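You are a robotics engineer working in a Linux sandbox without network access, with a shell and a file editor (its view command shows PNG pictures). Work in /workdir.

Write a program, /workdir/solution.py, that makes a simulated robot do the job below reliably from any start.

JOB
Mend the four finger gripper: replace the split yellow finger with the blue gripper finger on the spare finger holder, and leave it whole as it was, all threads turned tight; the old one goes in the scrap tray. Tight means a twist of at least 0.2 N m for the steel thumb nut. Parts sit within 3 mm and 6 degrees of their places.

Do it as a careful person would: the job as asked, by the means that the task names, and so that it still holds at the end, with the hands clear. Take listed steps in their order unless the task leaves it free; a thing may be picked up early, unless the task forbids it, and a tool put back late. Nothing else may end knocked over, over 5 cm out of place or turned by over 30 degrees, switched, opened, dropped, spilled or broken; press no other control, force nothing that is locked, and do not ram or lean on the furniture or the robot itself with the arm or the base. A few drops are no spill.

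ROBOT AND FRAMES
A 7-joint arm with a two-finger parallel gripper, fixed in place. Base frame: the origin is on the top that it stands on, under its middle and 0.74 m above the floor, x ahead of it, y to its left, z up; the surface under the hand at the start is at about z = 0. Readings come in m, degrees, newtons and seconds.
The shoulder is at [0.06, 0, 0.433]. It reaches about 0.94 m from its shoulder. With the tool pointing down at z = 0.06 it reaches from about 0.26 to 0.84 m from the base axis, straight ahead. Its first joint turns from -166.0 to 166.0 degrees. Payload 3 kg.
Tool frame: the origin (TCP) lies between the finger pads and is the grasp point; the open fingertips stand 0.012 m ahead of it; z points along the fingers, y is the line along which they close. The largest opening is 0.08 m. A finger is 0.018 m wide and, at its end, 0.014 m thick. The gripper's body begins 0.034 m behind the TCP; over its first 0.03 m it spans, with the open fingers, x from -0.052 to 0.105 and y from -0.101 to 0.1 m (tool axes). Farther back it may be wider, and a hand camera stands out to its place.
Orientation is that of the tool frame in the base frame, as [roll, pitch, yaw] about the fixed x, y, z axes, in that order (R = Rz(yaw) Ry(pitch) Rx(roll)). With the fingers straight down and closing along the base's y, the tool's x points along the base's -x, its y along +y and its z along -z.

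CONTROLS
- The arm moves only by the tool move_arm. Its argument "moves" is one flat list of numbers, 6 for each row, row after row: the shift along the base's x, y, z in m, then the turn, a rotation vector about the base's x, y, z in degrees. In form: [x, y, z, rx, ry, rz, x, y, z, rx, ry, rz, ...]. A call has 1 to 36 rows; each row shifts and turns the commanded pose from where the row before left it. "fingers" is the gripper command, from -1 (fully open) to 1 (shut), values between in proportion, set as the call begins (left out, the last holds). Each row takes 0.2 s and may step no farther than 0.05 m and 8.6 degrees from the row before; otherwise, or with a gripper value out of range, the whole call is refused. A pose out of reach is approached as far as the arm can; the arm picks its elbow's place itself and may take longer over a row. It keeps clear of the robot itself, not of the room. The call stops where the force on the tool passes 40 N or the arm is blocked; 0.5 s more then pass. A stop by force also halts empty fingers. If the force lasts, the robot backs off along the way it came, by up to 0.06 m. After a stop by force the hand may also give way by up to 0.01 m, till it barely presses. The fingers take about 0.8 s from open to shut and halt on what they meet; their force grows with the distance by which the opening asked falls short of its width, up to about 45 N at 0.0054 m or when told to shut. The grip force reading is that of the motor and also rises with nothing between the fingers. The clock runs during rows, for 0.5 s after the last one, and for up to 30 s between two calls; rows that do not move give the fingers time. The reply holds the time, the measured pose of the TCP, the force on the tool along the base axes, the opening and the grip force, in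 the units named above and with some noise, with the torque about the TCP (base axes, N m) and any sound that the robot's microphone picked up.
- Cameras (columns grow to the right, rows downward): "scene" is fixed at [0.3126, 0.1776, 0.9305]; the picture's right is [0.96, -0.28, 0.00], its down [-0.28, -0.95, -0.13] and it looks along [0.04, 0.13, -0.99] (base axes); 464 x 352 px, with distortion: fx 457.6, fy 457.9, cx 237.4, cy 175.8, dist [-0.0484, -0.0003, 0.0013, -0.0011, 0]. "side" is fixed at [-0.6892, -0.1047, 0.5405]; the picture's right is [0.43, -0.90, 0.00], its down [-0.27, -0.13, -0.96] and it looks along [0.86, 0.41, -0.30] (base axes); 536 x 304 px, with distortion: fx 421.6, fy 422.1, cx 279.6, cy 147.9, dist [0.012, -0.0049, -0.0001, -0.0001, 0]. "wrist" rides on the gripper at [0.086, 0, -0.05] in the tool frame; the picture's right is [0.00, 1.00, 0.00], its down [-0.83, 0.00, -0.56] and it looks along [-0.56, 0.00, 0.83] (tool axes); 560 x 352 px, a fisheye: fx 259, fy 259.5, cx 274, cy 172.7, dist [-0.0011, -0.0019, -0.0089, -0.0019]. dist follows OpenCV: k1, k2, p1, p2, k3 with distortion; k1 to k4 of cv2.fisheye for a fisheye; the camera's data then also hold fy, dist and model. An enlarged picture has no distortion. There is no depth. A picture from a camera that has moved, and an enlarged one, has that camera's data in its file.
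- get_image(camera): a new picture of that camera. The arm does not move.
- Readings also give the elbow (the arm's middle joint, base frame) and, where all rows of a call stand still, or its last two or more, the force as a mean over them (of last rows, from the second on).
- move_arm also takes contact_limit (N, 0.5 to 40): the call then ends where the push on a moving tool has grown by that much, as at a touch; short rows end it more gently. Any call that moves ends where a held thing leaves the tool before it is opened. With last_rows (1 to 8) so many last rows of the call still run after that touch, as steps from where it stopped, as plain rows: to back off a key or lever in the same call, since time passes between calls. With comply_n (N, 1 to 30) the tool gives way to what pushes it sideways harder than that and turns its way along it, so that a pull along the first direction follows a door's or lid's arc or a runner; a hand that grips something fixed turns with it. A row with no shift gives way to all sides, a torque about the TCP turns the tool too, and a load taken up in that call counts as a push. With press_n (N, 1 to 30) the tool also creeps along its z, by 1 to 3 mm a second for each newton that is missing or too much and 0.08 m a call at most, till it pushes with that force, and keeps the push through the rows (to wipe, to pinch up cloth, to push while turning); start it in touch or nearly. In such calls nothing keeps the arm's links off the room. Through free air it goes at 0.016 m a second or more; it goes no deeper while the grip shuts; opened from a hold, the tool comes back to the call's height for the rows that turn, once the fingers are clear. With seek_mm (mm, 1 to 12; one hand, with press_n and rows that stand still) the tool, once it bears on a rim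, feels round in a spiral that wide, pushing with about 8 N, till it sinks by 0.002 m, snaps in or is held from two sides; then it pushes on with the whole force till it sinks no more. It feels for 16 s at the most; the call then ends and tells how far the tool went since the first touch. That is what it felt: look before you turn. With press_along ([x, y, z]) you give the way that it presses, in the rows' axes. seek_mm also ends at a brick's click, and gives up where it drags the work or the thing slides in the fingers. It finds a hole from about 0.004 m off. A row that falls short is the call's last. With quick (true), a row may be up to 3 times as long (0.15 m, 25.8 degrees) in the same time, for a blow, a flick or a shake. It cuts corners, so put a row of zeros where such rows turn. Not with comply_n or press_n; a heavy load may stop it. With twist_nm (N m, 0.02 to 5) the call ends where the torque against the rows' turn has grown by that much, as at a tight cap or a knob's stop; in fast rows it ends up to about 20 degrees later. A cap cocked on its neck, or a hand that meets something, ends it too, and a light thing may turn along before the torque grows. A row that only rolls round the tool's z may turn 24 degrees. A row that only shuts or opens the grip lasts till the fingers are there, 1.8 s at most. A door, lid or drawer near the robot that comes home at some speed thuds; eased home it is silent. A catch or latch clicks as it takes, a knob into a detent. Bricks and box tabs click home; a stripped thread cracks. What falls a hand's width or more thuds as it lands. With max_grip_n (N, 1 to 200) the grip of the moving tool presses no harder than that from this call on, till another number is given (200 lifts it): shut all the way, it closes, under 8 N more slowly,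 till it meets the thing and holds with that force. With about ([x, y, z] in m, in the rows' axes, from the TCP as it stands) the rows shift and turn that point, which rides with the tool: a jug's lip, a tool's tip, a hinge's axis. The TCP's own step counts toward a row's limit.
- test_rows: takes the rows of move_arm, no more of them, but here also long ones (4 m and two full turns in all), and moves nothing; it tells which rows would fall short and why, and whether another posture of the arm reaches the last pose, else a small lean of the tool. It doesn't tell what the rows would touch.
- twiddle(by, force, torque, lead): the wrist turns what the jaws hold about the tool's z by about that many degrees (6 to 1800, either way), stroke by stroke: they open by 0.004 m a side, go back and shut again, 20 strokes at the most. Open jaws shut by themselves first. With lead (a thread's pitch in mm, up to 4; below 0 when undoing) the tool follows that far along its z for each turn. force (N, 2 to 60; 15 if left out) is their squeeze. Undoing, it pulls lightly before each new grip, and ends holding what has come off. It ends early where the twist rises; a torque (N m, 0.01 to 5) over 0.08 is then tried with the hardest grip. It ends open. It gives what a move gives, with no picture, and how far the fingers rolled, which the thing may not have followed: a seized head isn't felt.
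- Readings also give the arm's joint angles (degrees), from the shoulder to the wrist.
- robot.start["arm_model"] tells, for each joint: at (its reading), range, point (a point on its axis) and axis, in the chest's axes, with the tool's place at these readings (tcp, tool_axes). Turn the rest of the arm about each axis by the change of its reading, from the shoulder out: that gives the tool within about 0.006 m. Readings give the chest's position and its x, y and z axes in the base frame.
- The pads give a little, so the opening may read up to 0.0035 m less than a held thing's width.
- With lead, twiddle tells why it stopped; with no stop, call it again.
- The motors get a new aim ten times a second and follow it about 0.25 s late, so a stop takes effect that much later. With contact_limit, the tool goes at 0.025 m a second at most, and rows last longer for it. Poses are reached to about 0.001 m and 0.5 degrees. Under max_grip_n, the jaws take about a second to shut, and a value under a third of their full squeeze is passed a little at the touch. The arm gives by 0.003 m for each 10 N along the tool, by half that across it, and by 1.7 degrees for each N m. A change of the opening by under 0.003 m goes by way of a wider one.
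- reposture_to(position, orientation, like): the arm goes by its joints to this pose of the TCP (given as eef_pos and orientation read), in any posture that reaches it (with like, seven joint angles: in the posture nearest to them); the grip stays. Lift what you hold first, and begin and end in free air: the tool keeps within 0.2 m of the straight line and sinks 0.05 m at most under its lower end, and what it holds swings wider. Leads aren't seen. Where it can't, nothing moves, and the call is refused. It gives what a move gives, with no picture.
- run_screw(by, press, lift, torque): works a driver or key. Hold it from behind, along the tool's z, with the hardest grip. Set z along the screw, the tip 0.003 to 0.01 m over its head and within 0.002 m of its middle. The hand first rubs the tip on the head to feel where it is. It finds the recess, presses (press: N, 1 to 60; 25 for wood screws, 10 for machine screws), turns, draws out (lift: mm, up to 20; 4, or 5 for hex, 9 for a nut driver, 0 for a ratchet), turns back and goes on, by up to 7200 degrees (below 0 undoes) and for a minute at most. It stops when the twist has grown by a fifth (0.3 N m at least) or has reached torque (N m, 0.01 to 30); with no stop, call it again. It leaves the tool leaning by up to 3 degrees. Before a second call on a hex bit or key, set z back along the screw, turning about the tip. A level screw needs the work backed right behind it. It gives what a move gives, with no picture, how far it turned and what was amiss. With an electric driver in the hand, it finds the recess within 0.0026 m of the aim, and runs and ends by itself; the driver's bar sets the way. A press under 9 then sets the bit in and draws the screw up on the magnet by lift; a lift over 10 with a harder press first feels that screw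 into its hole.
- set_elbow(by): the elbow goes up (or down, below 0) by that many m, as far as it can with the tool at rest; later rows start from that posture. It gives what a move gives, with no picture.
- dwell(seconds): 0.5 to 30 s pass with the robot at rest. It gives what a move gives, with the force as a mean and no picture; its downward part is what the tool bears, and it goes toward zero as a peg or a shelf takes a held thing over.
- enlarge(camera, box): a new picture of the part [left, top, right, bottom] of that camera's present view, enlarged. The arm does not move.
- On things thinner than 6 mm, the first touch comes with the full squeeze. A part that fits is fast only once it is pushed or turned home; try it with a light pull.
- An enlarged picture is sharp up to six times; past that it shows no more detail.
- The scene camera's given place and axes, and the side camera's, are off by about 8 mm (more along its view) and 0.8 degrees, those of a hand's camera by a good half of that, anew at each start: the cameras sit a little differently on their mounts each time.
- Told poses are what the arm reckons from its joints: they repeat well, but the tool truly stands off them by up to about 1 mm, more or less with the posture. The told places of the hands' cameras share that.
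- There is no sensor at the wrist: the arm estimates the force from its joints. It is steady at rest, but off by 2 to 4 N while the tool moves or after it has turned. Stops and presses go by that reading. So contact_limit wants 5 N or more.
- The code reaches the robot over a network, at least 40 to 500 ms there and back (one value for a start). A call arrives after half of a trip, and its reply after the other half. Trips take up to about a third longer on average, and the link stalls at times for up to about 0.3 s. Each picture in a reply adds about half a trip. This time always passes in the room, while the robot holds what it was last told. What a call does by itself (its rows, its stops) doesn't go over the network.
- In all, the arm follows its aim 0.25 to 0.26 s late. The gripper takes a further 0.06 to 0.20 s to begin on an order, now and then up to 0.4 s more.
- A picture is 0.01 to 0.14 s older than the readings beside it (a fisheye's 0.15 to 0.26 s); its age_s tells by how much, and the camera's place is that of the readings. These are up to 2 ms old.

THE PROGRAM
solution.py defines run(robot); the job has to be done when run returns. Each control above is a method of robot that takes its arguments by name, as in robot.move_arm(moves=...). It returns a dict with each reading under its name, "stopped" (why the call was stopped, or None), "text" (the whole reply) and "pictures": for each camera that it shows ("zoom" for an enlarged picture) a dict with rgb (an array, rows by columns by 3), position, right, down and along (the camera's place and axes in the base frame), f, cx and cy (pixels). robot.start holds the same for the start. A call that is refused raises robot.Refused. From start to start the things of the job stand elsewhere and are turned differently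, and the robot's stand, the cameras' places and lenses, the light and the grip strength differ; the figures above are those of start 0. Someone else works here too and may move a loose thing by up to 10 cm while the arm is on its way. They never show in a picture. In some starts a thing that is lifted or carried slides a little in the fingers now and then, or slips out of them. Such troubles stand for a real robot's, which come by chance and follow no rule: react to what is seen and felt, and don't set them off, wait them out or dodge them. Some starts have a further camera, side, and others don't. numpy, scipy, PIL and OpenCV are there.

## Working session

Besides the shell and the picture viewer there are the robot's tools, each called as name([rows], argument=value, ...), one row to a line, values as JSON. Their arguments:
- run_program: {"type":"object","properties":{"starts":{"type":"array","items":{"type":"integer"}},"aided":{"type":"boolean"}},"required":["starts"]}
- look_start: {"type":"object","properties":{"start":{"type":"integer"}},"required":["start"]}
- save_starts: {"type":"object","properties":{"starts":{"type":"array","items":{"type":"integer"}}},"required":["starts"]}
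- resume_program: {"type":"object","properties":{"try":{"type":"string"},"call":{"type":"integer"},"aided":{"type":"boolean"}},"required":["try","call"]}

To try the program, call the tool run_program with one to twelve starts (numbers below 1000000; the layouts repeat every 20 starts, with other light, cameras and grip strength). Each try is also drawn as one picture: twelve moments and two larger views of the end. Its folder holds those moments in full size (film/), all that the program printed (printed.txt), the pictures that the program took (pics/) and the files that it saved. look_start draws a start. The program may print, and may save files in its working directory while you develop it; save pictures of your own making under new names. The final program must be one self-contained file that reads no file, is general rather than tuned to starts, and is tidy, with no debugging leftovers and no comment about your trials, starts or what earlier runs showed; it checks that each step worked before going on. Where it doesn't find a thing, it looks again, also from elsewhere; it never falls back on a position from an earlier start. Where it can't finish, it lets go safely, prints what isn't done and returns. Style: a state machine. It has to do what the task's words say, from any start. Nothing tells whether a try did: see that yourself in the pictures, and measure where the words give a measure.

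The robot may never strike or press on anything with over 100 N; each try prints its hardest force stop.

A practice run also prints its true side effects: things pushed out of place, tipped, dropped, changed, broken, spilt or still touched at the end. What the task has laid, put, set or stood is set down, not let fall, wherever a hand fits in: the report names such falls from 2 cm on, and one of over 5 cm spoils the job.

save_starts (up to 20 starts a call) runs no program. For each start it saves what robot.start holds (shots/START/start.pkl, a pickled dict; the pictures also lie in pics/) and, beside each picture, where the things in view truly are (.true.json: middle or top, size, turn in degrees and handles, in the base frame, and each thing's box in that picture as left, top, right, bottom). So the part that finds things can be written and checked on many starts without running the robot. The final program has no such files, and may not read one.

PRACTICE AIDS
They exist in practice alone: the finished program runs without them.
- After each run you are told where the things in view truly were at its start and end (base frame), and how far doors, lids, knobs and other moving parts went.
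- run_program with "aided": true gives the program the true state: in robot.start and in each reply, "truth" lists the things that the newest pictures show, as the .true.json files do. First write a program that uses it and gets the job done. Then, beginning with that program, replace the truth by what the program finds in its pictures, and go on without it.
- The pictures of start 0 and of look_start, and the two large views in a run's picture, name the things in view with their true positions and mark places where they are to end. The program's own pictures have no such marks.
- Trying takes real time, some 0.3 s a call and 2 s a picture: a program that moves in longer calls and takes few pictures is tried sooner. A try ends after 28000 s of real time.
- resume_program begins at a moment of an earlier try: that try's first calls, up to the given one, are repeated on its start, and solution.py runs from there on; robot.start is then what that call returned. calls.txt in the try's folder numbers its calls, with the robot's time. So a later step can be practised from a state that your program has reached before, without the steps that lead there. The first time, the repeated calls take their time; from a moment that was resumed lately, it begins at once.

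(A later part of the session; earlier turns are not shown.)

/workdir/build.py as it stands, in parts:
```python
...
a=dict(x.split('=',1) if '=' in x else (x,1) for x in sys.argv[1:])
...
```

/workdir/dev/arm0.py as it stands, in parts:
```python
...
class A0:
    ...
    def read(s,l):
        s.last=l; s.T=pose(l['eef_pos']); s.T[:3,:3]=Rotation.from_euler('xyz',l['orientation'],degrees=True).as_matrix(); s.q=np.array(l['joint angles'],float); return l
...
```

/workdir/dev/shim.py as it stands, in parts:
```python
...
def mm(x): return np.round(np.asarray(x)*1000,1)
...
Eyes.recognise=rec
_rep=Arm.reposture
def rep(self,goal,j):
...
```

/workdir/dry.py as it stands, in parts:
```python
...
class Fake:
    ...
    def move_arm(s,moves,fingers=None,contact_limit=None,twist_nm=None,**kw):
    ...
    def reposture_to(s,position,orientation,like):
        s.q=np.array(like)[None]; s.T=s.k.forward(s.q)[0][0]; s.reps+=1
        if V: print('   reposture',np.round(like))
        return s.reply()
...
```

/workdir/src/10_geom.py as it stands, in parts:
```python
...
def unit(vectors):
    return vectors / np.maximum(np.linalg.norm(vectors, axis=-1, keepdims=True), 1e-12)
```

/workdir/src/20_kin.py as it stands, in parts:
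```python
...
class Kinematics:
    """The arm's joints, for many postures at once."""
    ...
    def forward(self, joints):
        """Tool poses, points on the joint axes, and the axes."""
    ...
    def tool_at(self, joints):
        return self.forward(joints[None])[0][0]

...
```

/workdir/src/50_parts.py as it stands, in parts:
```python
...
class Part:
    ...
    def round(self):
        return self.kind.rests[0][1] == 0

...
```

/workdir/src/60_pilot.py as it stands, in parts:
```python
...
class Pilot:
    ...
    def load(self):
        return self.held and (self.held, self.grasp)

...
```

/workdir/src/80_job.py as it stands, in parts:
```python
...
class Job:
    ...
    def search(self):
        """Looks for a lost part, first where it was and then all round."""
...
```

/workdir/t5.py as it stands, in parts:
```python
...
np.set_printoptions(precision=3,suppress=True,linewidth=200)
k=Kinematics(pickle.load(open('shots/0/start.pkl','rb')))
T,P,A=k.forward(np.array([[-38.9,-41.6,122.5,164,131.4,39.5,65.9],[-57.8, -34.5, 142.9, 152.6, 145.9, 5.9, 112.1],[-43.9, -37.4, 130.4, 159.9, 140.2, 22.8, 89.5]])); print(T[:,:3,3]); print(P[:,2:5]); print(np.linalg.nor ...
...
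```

```bash
cd /workdir; awk '$1>=741 && $1<=796' runs/042_start104/moves.txt | awk 'NR<6 || NR>44' | cut -c1-330; echo; awk '$1>=156 && $1<=163' runs/042_start111/moves.txt | cut -c1-330;  echo; awk '$1>=838 && $1<=844' runs/042_start111/moves.txt | cut -c1-330
```

```text
741 1450.2 move_arm 7 {'contact_limit': 6.0} [0.2865, 0.1664, 0.1182] [179.8, -14.2, 44.8] F [0.4, -0.2, -0.8] T [0.03, -0.05, -0.04] op 0.0244 43.1 j [119.9, 35.1, -56.2, 163.5, 128.6, 28.4, 78.1] stopped in row 2: the force on the tool changed by as much as was aske 
742 1451.8 move_arm 4 {} [0.286, 0.1674, 0.1181] [179.8, -14.4, 10.7] F [-1.2, -0.1, -0.1] T [-0.01, 0.11, 0.05] op 0.0244 43.3 j [108.1, 30.6, -43.6, 158.1, 136.7, 11.8, 102.7]  
743 1454.7 move_arm 9 {'fingers': 0.135} [0.2869, 0.1669, 0.1172] [179.8, -14.2, 78.7] F [2.7, -1.0, -1.8] T [0.2, 0.2, -0.06] op 0.0342 0.1 j [119.2, 36.2, -61.3, 164.7, 117.8, 38.9, 49.4]  
744 1457.5 move_arm 9 {'fingers': 1.0, 'max_grip_n': 200.0, 'twist_nm': 0.45} [0.2865, 0.1674, 0.1184] [179.6, -14.3, 10.4] F [-0.5, -0.2, 4.5] T [-0.03, 0.01, 0.13] op 0.0244 43.0 j [107.4, 30.3, -43.2, 157.9, 136.6, 11.3, 102.7]  
745 1460.5 move_arm 9 {'fingers': 0.135} [0.2868, 0.1672, 0.1175] [179.5, -14.4, 78.9] F [0.1, -0.9, 3.0] T [-0.11, 0.14, 0.13] op 0.0344 0.0 j [119.8, 36.8, -61.5, 164.8, 118.5, 39.4, 49.2]  
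785 1578.8 move_arm 9 {'fingers': 0.135} [0.2866, 0.1668, 0.113] [179.8, -14.3, 78.9] F [1.6, 0.0, -0.6] T [0.01, 0.14, -0.09] op 0.0348 0.1 j [117.9, 37.1, -59.9, 164.3, 119.0, 39.6, 48.4]  
786 1582.4 move_arm 9 {'fingers': 1.0, 'max_grip_n': 200.0, 'twist_nm': 0.45} [0.2866, 0.1676, 0.1127] [179.5, -14.3, 10.5] F [0.2, -0.2, -1.6] T [-0.19, -0.11, 0.28] op 0.0244 43.0 j [106.7, 31.7, -42.2, 157.3, 137.5, 11.9, 102.3]  
787 1585.7 move_arm 9 {'fingers': 0.135} [0.2868, 0.1677, 0.1129] [179.7, -14.4, 78.7] F [0.0, 1.6, -1.8] T [-0.02, -0.02, 0.15] op 0.0342 0.0 j [118.4, 37.4, -60.1, 164.3, 119.2, 39.8, 48.8]  
788 1588.6 move_arm 9 {'fingers': 1.0, 'max_grip_n': 200.0, 'twist_nm': 0.45} [0.2871, 0.1677, 0.1129] [179.5, -14.6, 10.7] F [4.3, -1.2, 1.7] T [0.24, 0.08, 0.14] op 0.0244 42.6 j [107.5, 32.0, -42.8, 157.4, 137.8, 12.4, 102.1]  
789 1591.9 move_arm 9 {'fingers': 0.135} [0.2869, 0.168, 0.1127] [179.6, -14.1, 78.9] F [-0.4, -1.4, 1.0] T [0.06, 0.02, -0.06] op 0.0344 0.0 j [118.8, 37.8, -60.2, 164.2, 119.0, 39.9, 49.2]  
790 1594.7 move_arm 9 {'fingers': 1.0, 'max_grip_n': 200.0, 'twist_nm': 0.45} [0.2875, 0.1677, 0.1131] [179.5, -14.5, 10.9] F [3.8, 4.0, 0.7] T [-0.15, 0.05, 0.06] op 0.0248 42.7 j [107.3, 32.0, -42.7, 157.3, 137.4, 12.4, 102.1]  
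791 1597.6 move_arm 9 {'fingers': 0.135} [0.2869, 0.1681, 0.1125] [179.6, -14.2, 78.7] F [1.2, 1.9, 0.6] T [-0.18, 0.13, 0.11] op 0.0348 0.0 j [119.2, 38.3, -60.2, 164.3, 119.4, 40.3, 49.6]  
792 1600.6 move_arm 9 {'fingers': 1.0, 'max_grip_n': 200.0, 'twist_nm': 0.45} [0.2872, 0.1676, 0.1123] [179.6, -14.4, 10.4] F [-1.4, -0.5, 0.4] T [0.11, -0.46, 0.03] op 0.0246 43.6 j [107.0, 32.0, -42.5, 157.3, 137.5, 12.4, 102.6]  
793 1603.5 move_arm 9 {'fingers': 0.135} [0.2863, 0.1671, 0.1124] [179.6, -14.4, 78.8] F [-0.7, -2.0, -1.6] T [0.24, -0.08, -0.03] op 0.0346 0.1 j [119.6, 38.8, -60.6, 164.5, 119.7, 41.0, 49.3]  
794 1604.8 move_arm 9 {'fingers': 1.0, 'max_grip_n': 200.0, 'twist_nm': 0.45} [0.2873, 0.1671, 0.1127] [179.6, -14.4, 78.6] F [-1.2, 0.0, -0.4] T [-0.08, -0.1, -0.03] op 0.0244 42.7 j [119.4, 38.8, -60.6, 164.4, 119.5, 41.0, 49.4] stopped in row 1: the force on the tool passed its limit at 40 N (the  
795 1606.0 move_arm 1 {'fingers': 0.009999999999999898} [0.2873, 0.1671, 0.1126] [179.6, -14.4, 78.6] F [-1.0, 0.2, -0.2] T [-0.05, -0.08, -0.02] op 0.0392 0.1 j [119.4, 38.8, -60.6, 164.4, 119.6, 41.0, 49.5]  
796 1612.0 move_arm 25 {'contact_limit': 12} [0.2893, 0.1681, 0.209] [179.6, -14.4, 78.6] F [-1.0, 1.0, 2.4] T [-0.19, -0.25, -0.1] op 0.0392 0.1 j [163.7, 27.1, -110.4, 173.7, 87.8, 30.8, 72.1]  

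156 392.1 move_arm 9 {'fingers': 1.0, 'max_grip_n': 200.0} [0.2872, 0.1663, 0.1091] [-180.0, -14.0, 79.0] F [-0.4, 2.2, -0.1] T [-0.12, 0.03, -0.12] op 0.0245 47.7 j [-20.4, 29.8, 32.1, 152.6, -145.6, 3.8, -105.8]  
157 396.2 move_arm 9 {'fingers': 0.135} [0.2867, 0.1664, 0.1093] [179.9, -13.8, 10.9] F [-1.3, 0.4, -0.9] T [-0.09, -0.17, -0.17] op 0.0347 0.0 j [-37.7, 32.0, 52.1, 162.5, -125.8, 29.8, -57.6]  
158 399.1 move_arm 9 {'fingers': 1.0, 'max_grip_n': 200.0} [0.2872, 0.1664, 0.1095] [-179.9, -14.2, 78.9] F [-0.4, 2.4, -0.4] T [0.07, 0.18, -0.23] op 0.0248 48.5 j [-20.6, 29.9, 32.4, 152.5, -146.7, 3.6, -104.6]  
159 402.4 move_arm 9 {'fingers': 0.135} [0.287, 0.1667, 0.1087] [179.5, -14.0, 10.6] F [-1.5, 1.6, -0.5] T [-0.22, -0.26, -0.25] op 0.035 0.1 j [-36.5, 31.5, 51.7, 162.4, -125.5, 29.9, -56.7]  
160 405.4 move_arm 9 {'fingers': 1.0, 'max_grip_n': 200.0} [0.2875, 0.1664, 0.109] [179.9, -14.1, 79.2] F [0.4, 1.5, -0.5] T [-0.07, 0.06, -0.06] op 0.0245 48.3 j [-19.9, 29.7, 32.1, 152.4, -147.1, 3.6, -104.1]  
161 408.3 move_arm 9 {'fingers': 0.135} [0.2875, 0.1665, 0.1091] [179.7, -14.0, 10.9] F [-1.0, 0.6, -0.5] T [0.04, -0.01, -0.26] op 0.0347 0.1 j [-36.5, 31.4, 51.5, 162.3, -125.9, 29.5, -56.8]  
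162 409.5 move_arm 9 {'fingers': 1.0, 'max_grip_n': 200.0} [0.287, 0.1671, 0.109] [179.7, -14.0, 11.1] F [-1.0, 0.3, -1.0] T [0.14, -0.12, -0.27] op 0.0245 47.8 j [-36.4, 31.4, 51.6, 162.3, -125.8, 29.5, -56.9] stopped in row 1: the force on the tool passed its limit at 40 N (the  
163 411.0 move_arm 1 {'fingers': 0.009999999999999898} [0.287, 0.1671, 0.1089] [179.7, -14.0, 11.1] F [-0.6, -0.1, -0.4] T [0.11, -0.02, -0.27] op 0.0391 0.1 j [-36.4, 31.4, 51.5, 162.3, -125.9, 29.5, -56.9]  

838 1684.6 move_arm 9 {'fingers': 0.135} [0.2866, 0.1651, 0.1093] [-179.7, -14.0, 79.0] F [0.1, -1.1, -0.9] T [0.18, -0.07, 0.07] op 0.0343 0.1 j [117.4, 38.4, -59.4, 164.1, 118.6, 40.9, 48.7]  
839 1687.5 move_arm 9 {'fingers': 1.0, 'max_grip_n': 200.0, 'twist_nm': 0.45} [0.285, 0.1671, 0.1092] [-179.7, -13.8, 10.9] F [-6.3, 6.5, 0.8] T [-0.25, -0.03, -0.07] op 0.0248 48.2 j [107.2, 32.4, -42.5, 157.7, 137.0, 14.0, 102.6]  
840 1691.3 move_arm 9 {'fingers': 0.135} [0.2865, 0.1652, 0.1083] [-179.8, -14.1, 79.2] F [0.1, 0.4, 0.8] T [-0.03, -0.07, 0.02] op 0.0347 0.1 j [117.9, 39.2, -59.5, 164.1, 119.0, 41.7, 48.8]  
841 1694.5 move_arm 9 {'fingers': 1.0, 'max_grip_n': 200.0, 'twist_nm': 0.45} [0.2851, 0.1672, 0.1085] [-179.6, -13.9, 10.9] F [-6.9, 3.9, 0.0] T [-0.1, -0.24, 0.06] op 0.0252 48.3 j [107.9, 32.9, -43.0, 157.8, 137.1, 14.5, 102.9]  
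842 1697.8 move_arm 9 {'fingers': 0.135} [0.2865, 0.1654, 0.1088] [-180.0, -14.0, 79.3] F [-0.4, 0.6, 0.1] T [-0.18, 0.15, -0.11] op 0.035 0.0 j [118.6, 39.7, -59.8, 164.2, 119.1, 41.9, 49.1]  
843 1699.1 move_arm 9 {'fingers': 1.0, 'max_grip_n': 200.0, 'twist_nm': 0.45} [0.2869, 0.1653, 0.1088] [-180.0, -14.0, 79.2] F [-1.2, -0.8, -0.4] T [0.01, -0.15, -0.03] op 0.0245 48.3 j [118.5, 39.7, -59.8, 164.1, 119.1, 41.9, 49.2] stopped in row 1: the force on the tool passed its limit at 40 N (the  
844 1700.5 move_arm 1 {'fingers': 0.009999999999999898} [0.2868, 0.1654, 0.1087] [-180.0, -14.0, 79.2] F [-0.2, -0.6, 0.0] T [0.13, -0.05, -0.01] op 0.0401 0.1 j [118.5, 39.7, -59.8, 164.1, 119.1, 41.9, 49.1]  
```

```bash
cd /workdir; cat build.py; for s in 104 111 113; do grep reposture runs/042_start$s/printed.txt; done | sed 's/[][]//g; s/reposture//' | awk '{print $NF, $0}' | sort | awk '{$1=""; print}' | awk '{n[$NF]++; if(n[$NF]%3==0)print}' | head -100
```

```text
"""build.py [final] | [extra=file] [snap=path] [code=...]"""
import sys,glob,base64,os
s=''.join(open(f).read() for f in sorted(glob.glob('src/*.py')))
a=dict(x.split('=',1) if '=' in x else (x,1) for x in sys.argv[1:])
if 'final' not in a:
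    s+=open('dev/shim.py').read()
    if 'snap' in a:
        f=glob.glob(a['snap']+'*.snap'); f.sort(key=os.path.getmtime); f=f[-1]; n,st=os.path.basename(f)[1:-5].split('_',1)
        s+='SNAP=%r; SNAP_N=%d; SNAP_STATE=%r\n'%(base64.b64encode(open(f,'rb').read()).decode(),int(n),st); print(f,int(n),st)
    if 'extra' in a: s+=open(a['extra']).read()
    if 'code' in a: s+=a['code']+'\n'
open('solution.py','w').write(s); compile(s,'solution.py','exec')
 2. -1. 36. 139. -57. 43. -123. False
 -5. -32. 44. 157. -153. -6. -72. False
 -1. -2. 32. 133. -2. 45. 64. False
 -17. -30. 45. 157. -128. -11. -79. False
 -32. -30. 33. 161. -126. -26. -82. False
 -37. -27. 57. 147. -148. -25. -86. False
 -5. 5. 36. 126. 10. 56. 68. False
 -77. 23. 84. 159. -109. -26. -98. False
 19. 7. 9. 125. 12. 56. 58. False
 33. -10. -6. 147. 22. 34. 46. False
 36. -8. -8. 143. 23. 36. 47. False
 38. -12. -8. 151. 33. 26. 67. False
 41. -9. -11. 147. 34. 28. 67. False
 44. -4. -25. 138. 43. 51. 62. False
 45. -2. -14. 142. 43. 27. 66. False
 47. -3. -27. 135. 36. 58. 41. False
 49. -1. -29. 134. 45. 53. 62. False
 51. -2. -30. 135. 37. 59. 40. False
 53. -0. -33. 134. 48. 54. 60. False
 55. 0. -36. 133. 49. 55. 59. False
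 55. -2. -34. 135. 40. 60. 38. False
 56. -1. -36. 135. 41. 60. 38. False
 58. -1. -40. 137. 65. 49. 56. False
 59. -3. -41. 139. 58. 53. 37. False
 60. -5. -40. 142. 64. 46. 57. False
 62. 1. -43. 134. 59. 57. 33. False
 64. -1. -44. 138. 68. 50. 56. False
 67. -2. -47. 141. 69. 49. 54. False
 69. 2. -49. 137. 72. 53. 54. False
 69. 5. -52. 136. 73. 56. 52. False
 70. 3. -52. 138. 66. 58. 32. False
 72. 8. -55. 133. 68. 64. 28. False
 74. -5. -55. 143. 64. 46. 31. False
 75. -27. -15. 166. 108. -7. 86. False
 77. -34. -18. 164. 130. -23. 61. False
 83. 16. -74. 132. 79. 78. 52. False
 85. -27. -19. 166. 109. -20. 91. False
 85. -33. -37. 160. 131. -18. 66. False
 86. -33. -37. 160. 131. -18. 66. False
 87. 18. -79. 135. 82. 81. 49. False
 89. 28. -77. 131. 89. 74. 47. False
 93. 7. -76. 137. 71. 52. 46. False
 94. 20. -82. 135. 78. 68. 21. False
 95. 19. -81. 136. 84. 62. 48. False
 96. 14. -80. 136. 76. 58. 45. False
 98. -44. -56. 158. 110. -16. 69. False
 99. -44. -57. 159. 109. -16. 69. False
 -36. -29. 96. 157. 105. -20. 78. False
 -74. 12. 126. 148. 112. -25. 71. False
 -83. 32. 141. 162. 117. -21. 67. False
 -87. -33. 93. 135. 87. 88. 45. False
 -92. -1. 107. 138. 66. 54. 50. False
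 102. -25. -46. 151. 140. -26. 60. False
 104. -31. -34. 167. 99. -24. 95. False
 111. 17. -57. 129. 73. 26. 104. False
 114. -39. -67. 150. 113. -11. 76. False
 115. -28. -64. 147. 128. -19. 69. False
 119. -28. -55. 151. 120. -24. 70. False
 142. 29. -82. 157. 119. -26. 74. False
 48. -1. -26. 132. -143. -15. -10. True
 9. -2. 39. 131. -23. 63. -13. True
 -32. -35. 51. 156. -129. -9. -83. True
 -35. -2. 53. 163. -126. -10. -80. True
 -49. 1. 76. 157. -134. -6. -63. True
 142. 29. -110. 141. -144. -25. -20. True
 39. -14. 7. 156. 10. 22. 0. True
 57. 0. -19. 131. -1. 55. -39. True
 73. 45. -44. 77. 33. 79. -19. True
 78. 7. -38. 128. 64. 49. 87. True
 80. -31. 21. 165. 158. -20. 76. True
 83. -2. -29. 138. 52. 38. 107. True
 85. -43. -47. 161. 133. -19. 42. True
 88. 39. -81. 116. 58. 103. 29. True
 95. 49. -68. 128. 71. 63. 26. True
 97. -2. -43. 166. 114. -4. 75. True
 -75. 46. 121. 154. 129. -15. 4. True
 -94. -38. 122. 129. 62. 53. 30. True
 109. 5. -26. 163. 138. -10. 102. True
 141. 34. -86. 157. 108. -11. 67. True
```

```bash
cd /workdir; cat > dev/x8.py <<'EOF'
def run(robot):
    m=Kinematics(robot.start); cur=np.array(robot.start['joint angles'])
    def go(j,tag=''):
        nonlocal cur
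        j=np.array(j,float); T=m.tool_at(j); o=Rotation.from_matrix(T[:3,:3]).as_euler('xyz',degrees=True)
        line=m.forward(np.linspace(cur,j,30))[0][:,:3,3]; a,b=line[0],line[-1]; d=unit(b-a)
        s=np.clip((line-a)@d,0,np.linalg.norm(b-a)); dev=np.linalg.norm(line-a-s[:,None]*d,axis=1).max(); sink=min(a[2],b[2])-line[:,2].min()
        try:
            r=robot.reposture_to(position=T[:3,3].tolist(),orientation=o.tolist(),like=j.tolist()); cur=np.array(r['joint angles'])
            print(tag,'OK',j,mm(T[:3,3]),'dev %.2f sink %.2f'%(dev,sink),'->',cur.round(),r['stopped'] or ''); return True
        except robot.Refused as e:
            print(tag,'NO',j,mm(T[:3,3]),'dev %.2f sink %.2f'%(dev,sink),str(e)[:400]); return False
    for A,Bs in [([95,10,-78,134,67,59,26],[[85,-32,-50,158,126,-6,69],[99,-44,-57,159,109,-16,69],[85,-27,-19,166,109,-20,91],[141,30,-81,157,120,-26,74]]),
                 ([141,30,-81,157,120,-26,74],[[47,-3,-27,135,36,58,41],[33,-10,-6,147,22,34,46]]),
                 ([57,0,-19,131,-1,55,-39],[[73,-31,-33,161,121,-14,77],[94,-39,-56,156,108,-22,55],[95,-46,-58,162,87,-8,53]]),
                 ([-2,-22,62,154,-58,28,-65],[[1,-23,34,152,-152,-23,-53],[1,-32,39,158,-151,-13,-41],[-61,36,85,152,-117,-13,-64]])]:
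        for B in Bs:
            if np.abs(cur-A).max()>3: go(A,'A')
            go(B,'  B')
EOF
python3 build.py extra=dev/x8.py; grep -B3 -A3 -m3 'False' runs/042_start111/printed.txt | head -40; grep -n -B2 -E '^ +reposture \[ *(33|47|2)\..*False' runs/042_start1*/printed.txt | head -30
```

```text
[230 t595 cpu15] lift near thumb nut 
[233 t600 cpu15] carry near thumb nut 
   reposture [   9.  -28.   16.  161. -142.  -22.  -99.] True
   reposture [ 56.  -1. -36. 135.  41.  60.  38.] False
   reposture [ 55.  -2. -34. 135.  40.  60.  38.] False
   reposture [ 60.  -3. -42. 138.  57.  54.  33.] False
   reposture [ 52.  -2. -32. 135.  38.  59.  39.] False
   reposture [ 74.  -5. -55. 143.  64.  46.  31.] False
   reposture [ 76.  -3. -57. 143.  66.  47.  30.] False
runs/042_start111/printed.txt-42-   reposture [ 69.   2. -51. 137.  63.  59.  29.] False
runs/042_start111/printed.txt-43-   reposture [ 73.   5. -55. 137.  67.  62.  27.] False
runs/042_start111/printed.txt:44:   reposture [ 47.  -3. -27. 135.  36.  58.  41.] False
--
runs/042_start111/printed.txt-46-   reposture [ 94.  18. -81. 135.  77.  67.  22.] False
runs/042_start111/printed.txt-47-   reposture [ 94.  20. -82. 135.  78.  68.  21.] False
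runs/042_start111/printed.txt:48:   reposture [ 33. -10.  -6. 147.  22.  34.  46.] False
--
runs/042_start111/printed.txt-78-   reposture [ 68.   4. -50. 133.  64.  60.  31.] False
runs/042_start111/printed.txt-79-   reposture [ 72.   8. -55. 133.  68.  64.  28.] False
runs/042_start111/printed.txt:80:   reposture [  2.   0.  31. 133.   5.  52.  65.] False
--
runs/042_start111/printed.txt-132-   reposture [ 49.  -2. -15. 144.  44.  26.  67.] False
runs/042_start111/printed.txt-133-   reposture [-80. -45.  87. 137.  95.  97.  45.] False
runs/042_start111/printed.txt:134:   reposture [   2.   -1.   36.  139.  -57.   43. -123.] False
```

resume_program(try="042_start104", call=3)

```text
start 104: the program ran to its end; ended at 83 s after 23 calls; force stops 0; side effects: none; picture: runs/043_start104/film.png
truly, at the start (base frame, m): blue gripper finger middle [0.332, 0.247, 0.115], turned 135.0 degrees; blue gripper finger middle [0.335, 0.348, 0.049], turned 76.0 degrees; blue gripper finger middle [0.368, 0.212, 0.115], turned -45.0 degrees; blue gripper finger middle [0.339, 0.184, 0.115], turned -45.0 degrees; retainer plate middle [0.336, 0.216, 0.076], turned -135.0 degrees; red spacer middle [0.288, 0.168, 0.085], turned -135.0 degrees; steel thumb nut middle [0.384, 0.264, 0.097], turned -135.0 degrees; steel thumb nut middle [0.288, 0.168, 0.097], turned -135.0 degrees; split yellow finger middle [0.304, 0.219, 0.115], turned 135.0 degrees; mend scrap top [0.555, 0.407, 0.004], turned -135.0 degrees; gripper leaflet middle [0.483, 0.043, 0.133], turned -132.0 degrees; scrap tray middle [0.555, 0.407, 0.015], turned -135.0 degrees; stock carton middle [0.76, 0.216, 0.035], turned -138.0 degrees; stock carton middle [0.804, 0.26, 0.025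], turned -133.0 degrees
truly, at the end (base frame, m): blue gripper finger middle [0.332, 0.247, 0.115], turned 135.0 degrees; blue gripper finger middle [0.335, 0.348, 0.049], turned 76.0 degrees; blue gripper finger middle [0.368, 0.212, 0.115], turned -45.0 degrees; blue gripper finger middle [0.339, 0.184, 0.115], turned -45.0 degrees; retainer plate middle [0.336, 0.216, 0.076], turned -135.0 degrees; red spacer middle [0.288, 0.168, 0.085], turned -135.0 degrees; steel thumb nut middle [0.384, 0.264, 0.097], turned -135.0 degrees; steel thumb nut middle [0.288, 0.168, 0.097], turned -135.0 degrees; split yellow finger middle [0.304, 0.219, 0.115], turned 135.0 degrees; mend scrap top [0.555, 0.407, 0.004], turned -135.0 degrees; gripper leaflet middle [0.483, 0.043, 0.133], turned -132.0 degrees; scrap tray middle [0.555, 0.407, 0.015], turned -135.0 degrees
OK [ 99. -44. -57. 159. 109. -16.  69.] [366.6 227.9 336.3] dev 0.02 sink 0.00 -> [ 98. -43. -56. 159. 111. -15.  68.] 
A OK [ 95.  10. -78. 134.  67.  59.  26.] [514.3 252.9 339.8] dev 0.02 sink 0.00 -> [ 98.  13. -81. 134.  69.  62.  25.] 
  B OK [ 85. -27. -19. 166. 109. -20.  91.] [299.4 240.4 331.9] dev 0.08 sink 0.03 -> [ 83. -27. -17. 166. 111. -19.  90.] 
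A OK [ 95.  10. -78. 134.  67.  59.  26.] [514.3 252.9 339.8] dev 0.07 sink 0.02 -> [ 98.  13. -81. 134.  69.  62.  25.] 
  B OK [141.  30. -81. 157. 120. -26.  74.] [388.6 129.5 332.4] dev 0.06 sink 0.05 -> [142.  31. -81. 157. 121. -25.  73.] 
  B OK [ 47.  -3. -27. 135.  36.  58.  41.] [477.9 235.1 355.6] dev 0.12 sink 0.10 -> [ 47.  -3. -27. 135.  36.  58.  41.] 
A OK [141.  30. -81. 157. 120. -26.  74.] [388.6 129.5 332.4] dev 0.12 sink 0.10 -> [141.  31. -81. 157. 121. -25.  73.] 
  B OK [ 33. -10.  -6. 147.  22.  34.  46.] [470.5 229.9 345.3] dev 0.12 sink 0.11 -> [ 33. -10.  -6. 147.  23.  34.  45.] 
A OK [ 57.   0. -19. 131.  -1.  55. -39.] [449.2 301.5 344.3] dev 0.00 sink 0.00 -> [ 39.  -0.  -1. 131.  -1.  55. -39.] 
  B OK [ 73. -31. -33. 161. 121. -14.  77.] [372.5 171.4 338.2] dev 0.08 sink 0.00 -> [ 72. -31. -32. 161. 121. -14.  77.] 
A OK [ 57.   0. -19. 131.  -1.  55. -39.] [449.2 301.5 344.3] dev 0.08 sink 0.00 -> [ 64.   0. -26. 131.  -1.  55. -39.] 
  B OK [ 94. -39. -56. 156. 108. -22.  55.] [409.8 177.2 342.2] dev 0.12 sink 0.00 -> [ 94. -38. -56. 155. 110. -21.  53.] 
A OK [ 57.   0. -19. 131.  -1.  55. -39.] [449.2 301.5 344.3] dev 0.12 sink 0.00 -> [ 62.   0. -24. 131.  -1.  55. -39.] 
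  B OK [ 95. -46. -58. 162.  87.  -8.  53.] [394.5 236.4 351.4] dev 0.10 sink 0.00 -> [ 94. -44. -57. 162.  90.  -6.  51.] 
A OK [ -2. -22.  62. 154. -58.  28. -65.] [340.6 348.3 327. ] dev 0.18 sink 0.00 -> [ -1. -21.  61. 154. -60.  29. -64.] 
  B OK [   1.  -23.   34.  152. -152.  -23.  -53.] [306.7 225.7 333.8] dev 0.02 sink 0.00 -> [   0.  -23.   34.  152. -151.  -23.  -54.] 
A OK [ -2. -22.  62. 154. -58.  28. -65.] [340.6 348.3 327. ] dev 0.02 sink 0.00 -> [ -0. -21.  60. 154. -60.  29. -64.] 
  B OK [   1.  -32.   39.  158. -151.  -13.  -41.] [312.9 220.5 332.8] dev 0.02 sink 0.00 -> [   0.  -33.   37.  159. -144.  -13.  -50.] 
A OK [ -2. -22.  62. 154. -58.  28. -65.] [340.6 348.3 327. ] dev 0.02 sink 0.00 -> [ -1. -21.  61. 154. -59.  29. -64.] 
  B OK [ -61.   36.   85.  152. -117.  -13.  -64.] [306.9 332.3 343.3] dev 0.09 sink 0.08 -> [ -61.   34.   84.  152. -113.  -14.  -68.]
```

```bash
cd /workdir; sed -i 's/^    for A,Bs in/    r=robot.move_arm(moves=[0,0,0.03,0,0,0]*6); cur=np.array(r["joint angles"])\n    for A,Bs in/' dev/x8.py; python3 build.py extra=dev/x8.py
```

```text
(no output)
```

resume_program(try="042_start104", call=119)

```text
start 104: the program ran to its end; ended at 342 s after 22 calls; force stops 0; side effects: mend nut0 is still touched; picture: runs/044_start104/film.png
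truly, at the start (base frame, m): blue gripper finger middle [0.332, 0.247, 0.115], turned 135.0 degrees; blue gripper finger middle [0.335, 0.348, 0.049], turned 76.0 degrees; blue gripper finger middle [0.368, 0.212, 0.115], turned -45.0 degrees; blue gripper finger middle [0.339, 0.184, 0.115], turned -45.0 degrees; retainer plate middle [0.336, 0.216, 0.076], turned -135.0 degrees; red spacer middle [0.288, 0.168, 0.085], turned -135.0 degrees; steel thumb nut middle [0.384, 0.264, 0.097], turned -135.0 degrees; steel thumb nut middle [0.288, 0.168, 0.097], turned -135.0 degrees; split yellow finger middle [0.304, 0.219, 0.115], turned 135.0 degrees; mend scrap top [0.555, 0.407, 0.004], turned -135.0 degrees; gripper leaflet middle [0.483, 0.043, 0.133], turned -132.0 degrees; scrap tray middle [0.555, 0.407, 0.015], turned -135.0 degrees; stock carton middle [0.76, 0.216, 0.035], turned -138.0 degrees; stock carton middle [0.804, 0.26, 0.025], turned -133.0 degrees
truly, at the end (base frame, m): blue gripper finger middle [0.332, 0.248, 0.115], turned 135.0 degrees; blue gripper finger middle [0.335, 0.348, 0.049], turned 76.0 degrees; blue gripper finger middle [0.368, 0.212, 0.115], turned -45.0 degrees; blue gripper finger middle [0.339, 0.184, 0.115], turned -45.0 degrees; retainer plate middle [0.336, 0.216, 0.076], turned -135.0 degrees; red spacer middle [0.384, 0.264, 0.085], turned -134.0 degrees; red spacer middle [0.288, 0.168, 0.085], turned -135.0 degrees; steel thumb nut middle [0.347, 0.348, 0.318], turned -19.0 degrees; steel thumb nut middle [0.288, 0.168, 0.097], turned -135.0 degrees; split yellow finger middle [0.304, 0.219, 0.115], turned 135.0 degrees; mend scrap top [0.555, 0.407, 0.004], turned -135.0 degrees; scrap tray middle [0.555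, 0.407, 0.015], turned -135.0 degrees; gripper leaflet middle [0.483, 0.043, 0.133], turned -132.0 degrees
ev 0.03 sink 0.02 -> [ 97.  13. -81. 134.  69.  62.  25.] 
  B NO [ 85. -32. -50. 158. 126.  -6.  69.] [378.4 202.7 322.4] dev 0.01 sink 0.00 it found no way there; nothing moved
A OK [ 95.  10. -78. 134.  67.  59.  26.] [514.3 252.9 339.8] dev 0.00 sink 0.00 -> [ 96.  11. -79. 134.  68.  60.  26.] 
  B NO [ 99. -44. -57. 159. 109. -16.  69.] [366.6 227.9 336.3] dev 0.02 sink 0.00 it found no way there; nothing moved
  B OK [ 85. -27. -19. 166. 109. -20.  91.] [299.4 240.4 331.9] dev 0.07 sink 0.03 -> [ 84. -27. -18. 166. 110. -20.  90.] 
A OK [ 95.  10. -78. 134.  67.  59.  26.] [514.3 252.9 339.8] dev 0.07 sink 0.02 -> [ 97.  13. -81. 134.  70.  62.  25.] 
  B NO [141.  30. -81. 157. 120. -26.  74.] [388.6 129.5 332.4] dev 0.06 sink 0.05 it found no way there; nothing moved
A NO [141.  30. -81. 157. 120. -26.  74.] [388.6 129.5 332.4] dev 0.06 sink 0.05 it found no way there; nothing moved
  B OK [ 47.  -3. -27. 135.  36.  58.  41.] [477.9 235.1 355.6] dev 0.03 sink 0.02 -> [ 54.  -3. -33. 135.  36.  58.  41.] 
A NO [141.  30. -81. 157. 120. -26.  74.] [388.6 129.5 332.4] dev 0.12 sink 0.09 it found no way there; nothing moved
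  B OK [ 33. -10.  -6. 147.  22.  34.  46.] [470.5 229.9 345.3] dev 0.00 sink 0.00 -> [ 32. -10.  -5. 147.  22.  34.  46.] 
A OK [ 57.   0. -19. 131.  -1.  55. -39.] [449.2 301.5 344.3] dev 0.00 sink 0.00 -> [ 38.   0.  -0. 131.  -1.  55. -39.] 
  B NO [ 73. -31. -33. 161. 121. -14.  77.] [372.5 171.4 338.2] dev 0.08 sink 0.00 it found no way there; nothing moved
A OK [ 57.   0. -19. 131.  -1.  55. -39.] [449.2 301.5 344.3] dev 0.00 sink 0.00 -> [ 38.   0.  -0. 131.  -1.  55. -39.] 
  B NO [ 94. -39. -56. 156. 108. -22.  55.] [409.8 177.2 342.2] dev 0.14 sink 0.00 it found no way there; nothing moved
A OK [ 57.   0. -19. 131.  -1.  55. -39.] [449.2 301.5 344.3] dev 0.00 sink 0.00 -> [ 38.   0.  -0. 131.  -1.  55. -39.] 
  B NO [ 95. -46. -58. 162.  87.  -8.  53.] [394.5 236.4 351.4] dev 0.12 sink 0.00 it found no way there; nothing moved
A OK [ -2. -22.  62. 154. -58.  28. -65.] [340.6 348.3 327. ] dev 0.04 sink 0.00 -> [ -1. -21.  61. 154. -59.  29. -65.] 
  B NO [   1.  -23.   34.  152. -152.  -23.  -53.] [306.7 225.7 333.8] dev 0.02 sink 0.00 it found no way there; nothing moved
  B NO [   1.  -32.   39.  158. -151.  -13.  -41.] [312.9 220.5 332.8] dev 0.02 sink 0.00 it found no way there; nothing moved
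  B NO [ -61.   36.   85.  152. -117.  -13.  -64.] [306.9 332.3 343.3] dev 0.08 sink 0.08 it found no way there; nothing moved
```

```bash
cd /workdir; cat > t52.py <<'EOF'
import sys,re,glob,pickle
exec(''.join(open(f).read() for f in sorted(glob.glob('src/*.py'))))
st=pickle.load(open('shots/0/start.pkl','rb')); m=Kinematics(st)
rows=[]
for s in (104,111,113):
    d='runs/042_start%d/'%s
    J={}
    for l in open(d+'moves.txt'):
        a=re.match(r'(\d+) \S+ (\w+).* j \[([^\]]*)\]',l)
        if a: J[int(a[1])]=(a[2],np.array(eval(a[3])))
    cur=None; state=None
    for l in open(d+'printed.txt'):
        a=re.search(r'\[(\d+) t\d+ cpu\d+\] (\w+)',l)
        if a:
            state=a[2]; n=int(a[1]); k=[i for i in sorted(J) if i>n]
            first=next((i for i in k if J[i][0]=='reposture_to'),None); cur=None if first is None else J[max(i for i in J if i<first)][1]; continue
        a=re.search(r'reposture \[([^\]]*)\] (\w+)',l)
        if a and state=='carry' and cur is not None:
            j=np.array(a[1].replace('-',' -').split(),float); ok=a[2]=='True'
            rows.append((s,n,ok,cur,j))
            if ok: cur=j
def feat(a,b):
    T=m.forward(np.linspace(a,b,40))[0]; R=T[:,:3,:3]
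    up=R[:,2,:]   # world up in tool frame
    t0=np.degrees(np.arccos(np.clip(up@up[0],-1,1))); t1=np.degrees(np.arccos(np.clip(up@up[-1],-1,1)))
    lean=np.degrees(np.arccos(-R[:,2,2]))
    P=T[:,:3,3]; d=unit(P[-1]-P[0]); s_=np.clip((P-P[0])@d,0,np.linalg.norm(P[-1]-P[0])); dev=np.linalg.norm(P-P[0]-s_[:,None]*d,axis=1).max()
    return t0.max(),t0[-1],lean[0],lean.max(),lean[-1],dev*100,(min(P[0,2],P[-1,2])-P[:,2].min())*100,np.abs(a-b).max()
out=[(ok,)+feat(a,b) for s,n,ok,a,b in rows]
print('ok  maxtilt endtilt lean0 leanmax lean1 dev sink dj')
for o in sorted(out,key=lambda o:(o[0],o[1])):
    if o[0] or np.random.rand()<0.2 or o[1]<45: print(o[0],np.round(o[1:]).astype(int))
EOF
python3 t52.py
```

```text
ok  maxtilt endtilt lean0 leanmax lean1 dev sink dj
False [  5   1  49  53  49   4   0 179]
False [  6   4  49  49  45   3   0 168]
False [  7   3  49  49  47   3   0 185]
False [  7   5  49  49  45   4   0 167]
False [  8   4  49  49  46   3   0 184]
False [10  7 35 43 34  3  0 59]
False [10  8 35 44 38  2  0 56]
False [11 11 35 43 34  2  0 62]
False [11 11 35 43 34  2  0 62]
False [12 12 35 42 34  2  0 58]
False [ 17  10  41  49  32   9   0 126]
False [ 18  11  41  49  30   9   0 126]
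False [18 18 38 38 33  1  1 48]
False [18 18 49 49 31  6  0 96]
False [ 18  15  43  43  31  10   9 204]
False [ 19  12  41  55  37   6   0 119]
False [ 19  13  41  52  30  14   0 124]
False [20 10 29 48 38  5  0 85]
False [ 20  12  41  53  32  14   0 126]
False [ 20  18  41  58  44   8   0 117]
False [ 20  18  41  58  34   8   0 120]
False [ 22  21  41  57  34  13   0 120]
False [ 23  21  41  58  34  12   0 122]
False [24 24 48 52 31  7  0 72]
False [24 24 48 52 31  7  0 72]
False [24 24 14 38 38  3  0 39]
False [25 25 47 52 38  2  0 93]
False [26 26 49 54 32  7  0 92]
False [28 28 47 50 26  2  0 94]
False [28 28 47 50 26  3  0 97]
False [ 30  30  41  63  44   9   0 110]
False [31 31 48 55 35  5  0 67]
False [ 33  32  49  49  44  13  11 260]
False [ 34  34  49  54  37   8   0 178]
False [36 36 49 57 35  6  0 90]
False [ 36  36  41  52  40  15  10 185]
False [ 38  38  49  57  35  10   0 195]
False [ 38  22  41  56  27  21   0 193]
False [38 38 43 52 34  4  0 77]
False [38 38 43 52 34  3  0 77]
False [ 39  39  49  65  45  19   1 207]
False [40 40 48 48 45  9  7 95]
False [ 40  40  49  63  34  17   0 224]
False [43 43 43 53 34  5  0 78]
False [43 43 43 54 44  2  0 75]
False [43 43 38 47 47  2  2 74]
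False [ 44  44  41  68  48  11   0 113]
False [44 44 38 48 48  3  2 77]
False [44 44 38 49 49  3  3 78]
False [ 50  45  29  52  52  16   7 208]
False [ 51  49  29  59  59  16   8 224]
False [ 53  49  29  58  58  14   6 221]
False [ 55  44  29  49  49  13   4 201]
False [ 55  35  29  48  48  11   7 226]
False [ 56  29  29  50  50  10   3 210]
False [ 56  30  29  50  50  10   3 209]
False [ 57  42  49  49  27  16   3 207]
False [ 58  38  29  49  49  14   3 216]
False [ 58  40  49  49  27  16   4 209]
False [ 59  23  29  47  39  10   0 188]
False [ 62  18  29  47  32   9   0 178]
False [ 63  40  29  50  50   8   2 214]
False [ 63  38  29  49  49   8   2 212]
False [ 63  39  29  51  51   8   1 214]
False [ 64  14  43  49  39   9   3 195]
False [ 64  42  29  55  53  19   2 230]
False [ 65  29  29  47  38   8   0 191]
False [ 65  24  29  48  13   9   0 156]
False [ 65  37  29  49  49   8   0 210]
False [ 65  27  29  46  36   8   0 188]
False [ 66   8  29  46  20   8   0 169]
False [ 67  11  29  46  18   7   0 165]
False [ 67  11  29  45  18   8   0 167]
False [ 69  16  43  47  28  15   3 193]
False [ 70   8  29  46  24   9   0 176]
False [ 70   8  29  45  25  10   0 181]
False [ 70   6  29  46  24   9   0 175]
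False [ 70  10  29  46  27  10   0 185]
False [ 70   6  29  46  24   9   0 175]
False [ 78  25  48  48  27  16   0 193]
False [ 79  48  48  53  26  14   0 214]
False [ 92  22  47  54  30  16   0 180]
False [ 93  29  47  54  25  18   0 198]
True [  9   9  35  35  30   9   8 176]
True [16 16 30 30 15  1  0 26]
True [19 18 48 48 41  7  5 92]
True [ 21   4  49  70  46   7   5 196]
True [22 22 38 38 37  1  0 35]
True [22 19 52 56 47  5  0 64]
True [23 23 37 37 15  2  0 35]
True [23 23 14 29 29  1  0 31]
True [23 23 14 35 35  1  0 25]
True [26 26 14 38 38  1  0 26]
True [27 27 14 41 41  1  0 43]
True [27 27 38 38 14  1  0 34]
True [27 27 14 41 41  1  0 43]
True [27 27 20 47 47  0  0 31]
True [29 29 41 41 14  2  0 21]
True [32 32 14 43 43  1  0 40]
True [34 34 46 46 13  1  0 21]
True [34 34 47 47 14  0  0 30]
True [34 34 14 48 48  1  0 31]
True [36 36 14 49 49  1  0 31]
True [37 37 14 52 52  3  0 46]
True [47 47 50 50 19  3  0 35]
True [47 47 29 38 38  2  0 89]
True [48 48 52 52 14  2  0 27]
True [52 52 47 50 50  8  8 59]
True [ 55  55  41  52  52   9   4 127]
```

```bash
cd /workdir; cat > dev/x8.py <<'EOF'
def run(robot):
    m=Kinematics(robot.start)
    r=robot.move_arm(moves=[0,0,0.03,0,0,0]*6); cur=np.array(r["joint angles"])
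    def go(j):
        nonlocal cur
        j=np.array(j,float); T=m.tool_at(j); o=Rotation.from_matrix(T[:3,:3]).as_euler('xyz',degrees=True)
        try:
            r=robot.reposture_to(position=T[:3,3].tolist(),orientation=o.tolist(),like=j.tolist()); cur=np.array(r['joint angles'])
            return '%d'%np.abs(cur-j).max()+('!' if r['stopped'] else '')
        except robot.Refused as e:
            return 'NO(%s)'%str(e)[:12]
    def walk(B,step):
        A=cur.copy(); n=int(np.abs(B-A).max()/step)+1
        print(A.round(),'->',B,[go(j) for j in np.linspace(A,B,n+1)[1:]])
    for A,Bs in [([95,10,-78,134,67,59,26],[[85,-32,-50,158,126,-6,69],[99,-44,-57,159,109,-16,69]]),
                 ([57,0,-19,131,-1,55,-39],[[73,-31,-33,161,121,-14,77],[94,-39,-56,156,108,-22,55]]),
                 ([-2,-22,62,154,-58,28,-65],[[1,-23,34,152,-152,-23,-53]])]:
        for B in Bs:
            walk(np.array(A),25); walk(np.array(B),15)
EOF
python3 build.py extra=dev/x8.py
```

```text
(no output)
```

resume_program(try="042_start104", call=119)

```text
start 104: the program ran to its end; ended at 376 s after 58 calls; force stops 0; side effects: mend nut0 is still touched; picture: runs/045_start104/film.png
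truly, at the start (base frame, m): blue gripper finger middle [0.332, 0.247, 0.115], turned 135.0 degrees; blue gripper finger middle [0.335, 0.348, 0.049], turned 76.0 degrees; blue gripper finger middle [0.368, 0.212, 0.115], turned -45.0 degrees; blue gripper finger middle [0.339, 0.184, 0.115], turned -45.0 degrees; retainer plate middle [0.336, 0.216, 0.076], turned -135.0 degrees; red spacer middle [0.288, 0.168, 0.085], turned -135.0 degrees; steel thumb nut middle [0.384, 0.264, 0.097], turned -135.0 degrees; steel thumb nut middle [0.288, 0.168, 0.097], turned -135.0 degrees; split yellow finger middle [0.304, 0.219, 0.115], turned 135.0 degrees; mend scrap top [0.555, 0.407, 0.004], turned -135.0 degrees; gripper leaflet middle [0.483, 0.043, 0.133], turned -132.0 degrees; scrap tray middle [0.555, 0.407, 0.015], turned -135.0 degrees; stock carton middle [0.76, 0.216, 0.035], turned -138.0 degrees; stock carton middle [0.804, 0.26, 0.025], turned -133.0 degrees
truly, at the end (base frame, m): blue gripper finger middle [0.332, 0.248, 0.115], turned 135.0 degrees; blue gripper finger middle [0.335, 0.348, 0.049], turned 76.0 degrees; blue gripper finger middle [0.368, 0.212, 0.115], turned -45.0 degrees; blue gripper finger middle [0.339, 0.184, 0.115], turned -45.0 degrees; retainer plate middle [0.336, 0.216, 0.076], turned -135.0 degrees; red spacer middle [0.384, 0.264, 0.085], turned -134.0 degrees; red spacer middle [0.288, 0.168, 0.085], turned -135.0 degrees; steel thumb nut middle [0.31, 0.226, 0.323], turned 51.0 degrees; steel thumb nut middle [0.288, 0.168, 0.097], turned -135.0 degrees; split yellow finger middle [0.304, 0.219, 0.115], turned 135.0 degrees; mend scrap top [0.555, 0.407, 0.004], turned -135.0 degrees; gripper leaflet middle [0.483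, 0.043, 0.133], turned -132.0 degrees; spare finger holder middle [0.095, 0.117, 0.007], turned -135.0 degrees; scrap tray middle [0.555, 0.407, 0.015], turned -135.0 degrees
[ 67.  -6. -24. 142. -13.  56. -28.] -> [ 95  10 -78 134  67  59  26] ['10', '0', '4', '3']
[ 98.  13. -82. 134.  70.  62.  25.] -> [ 85 -32 -50 158 126  -6  69] ['4', '0', '1', '2', '4']
[ 84. -32. -48. 159. 122.  -5.  74.] -> [ 95  10 -78 134  67  59  26] ['1', '2', '3']
[ 98.  13. -82. 134.  69.  62.  25.] -> [ 99 -44 -57 159 109 -16  69] ['5', '4', '4', '3', '1', '2']
[ 99. -44. -57. 158. 111. -16.  67.] -> [ 57   0 -19 131  -1  55 -39] ['NO(it found no )', 'NO(it found no )', 'NO(it found no )', 'NO(it found no )', 'NO(it found no )']
[ 99. -44. -57. 158. 111. -16.  67.] -> [ 73 -31 -33 161 121 -14  77] ['1', '1']
[ 74. -31. -34. 161. 122. -15.  76.] -> [ 57   0 -19 131  -1  55 -39] ['NO(it found no )', 'NO(it found no )', 'NO(it found no )', 'NO(it found no )', 'NO(it found no )']
[ 74. -31. -34. 161. 122. -15.  76.] -> [ 94 -39 -56 156 108 -22  55] ['0', '2']
[ 93. -38. -55. 156. 110. -21.  53.] -> [ -2 -22  62 154 -58  28 -65] ['NO(it found no )', 'NO(it found no )', 'NO(it found no )', 'NO(it found no )', 'NO(it found no )', 'NO(it found no )', 'NO(it found no )']
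[ 93. -38. -55. 156. 110. -21.  53.] -> [   1  -23   34  152 -152  -23  -53] ['2', '3', '0', '1', '1', '0', '1', '0', '0', '0', '1', '0', '1', '0', '1', '0', '0', '0']
```

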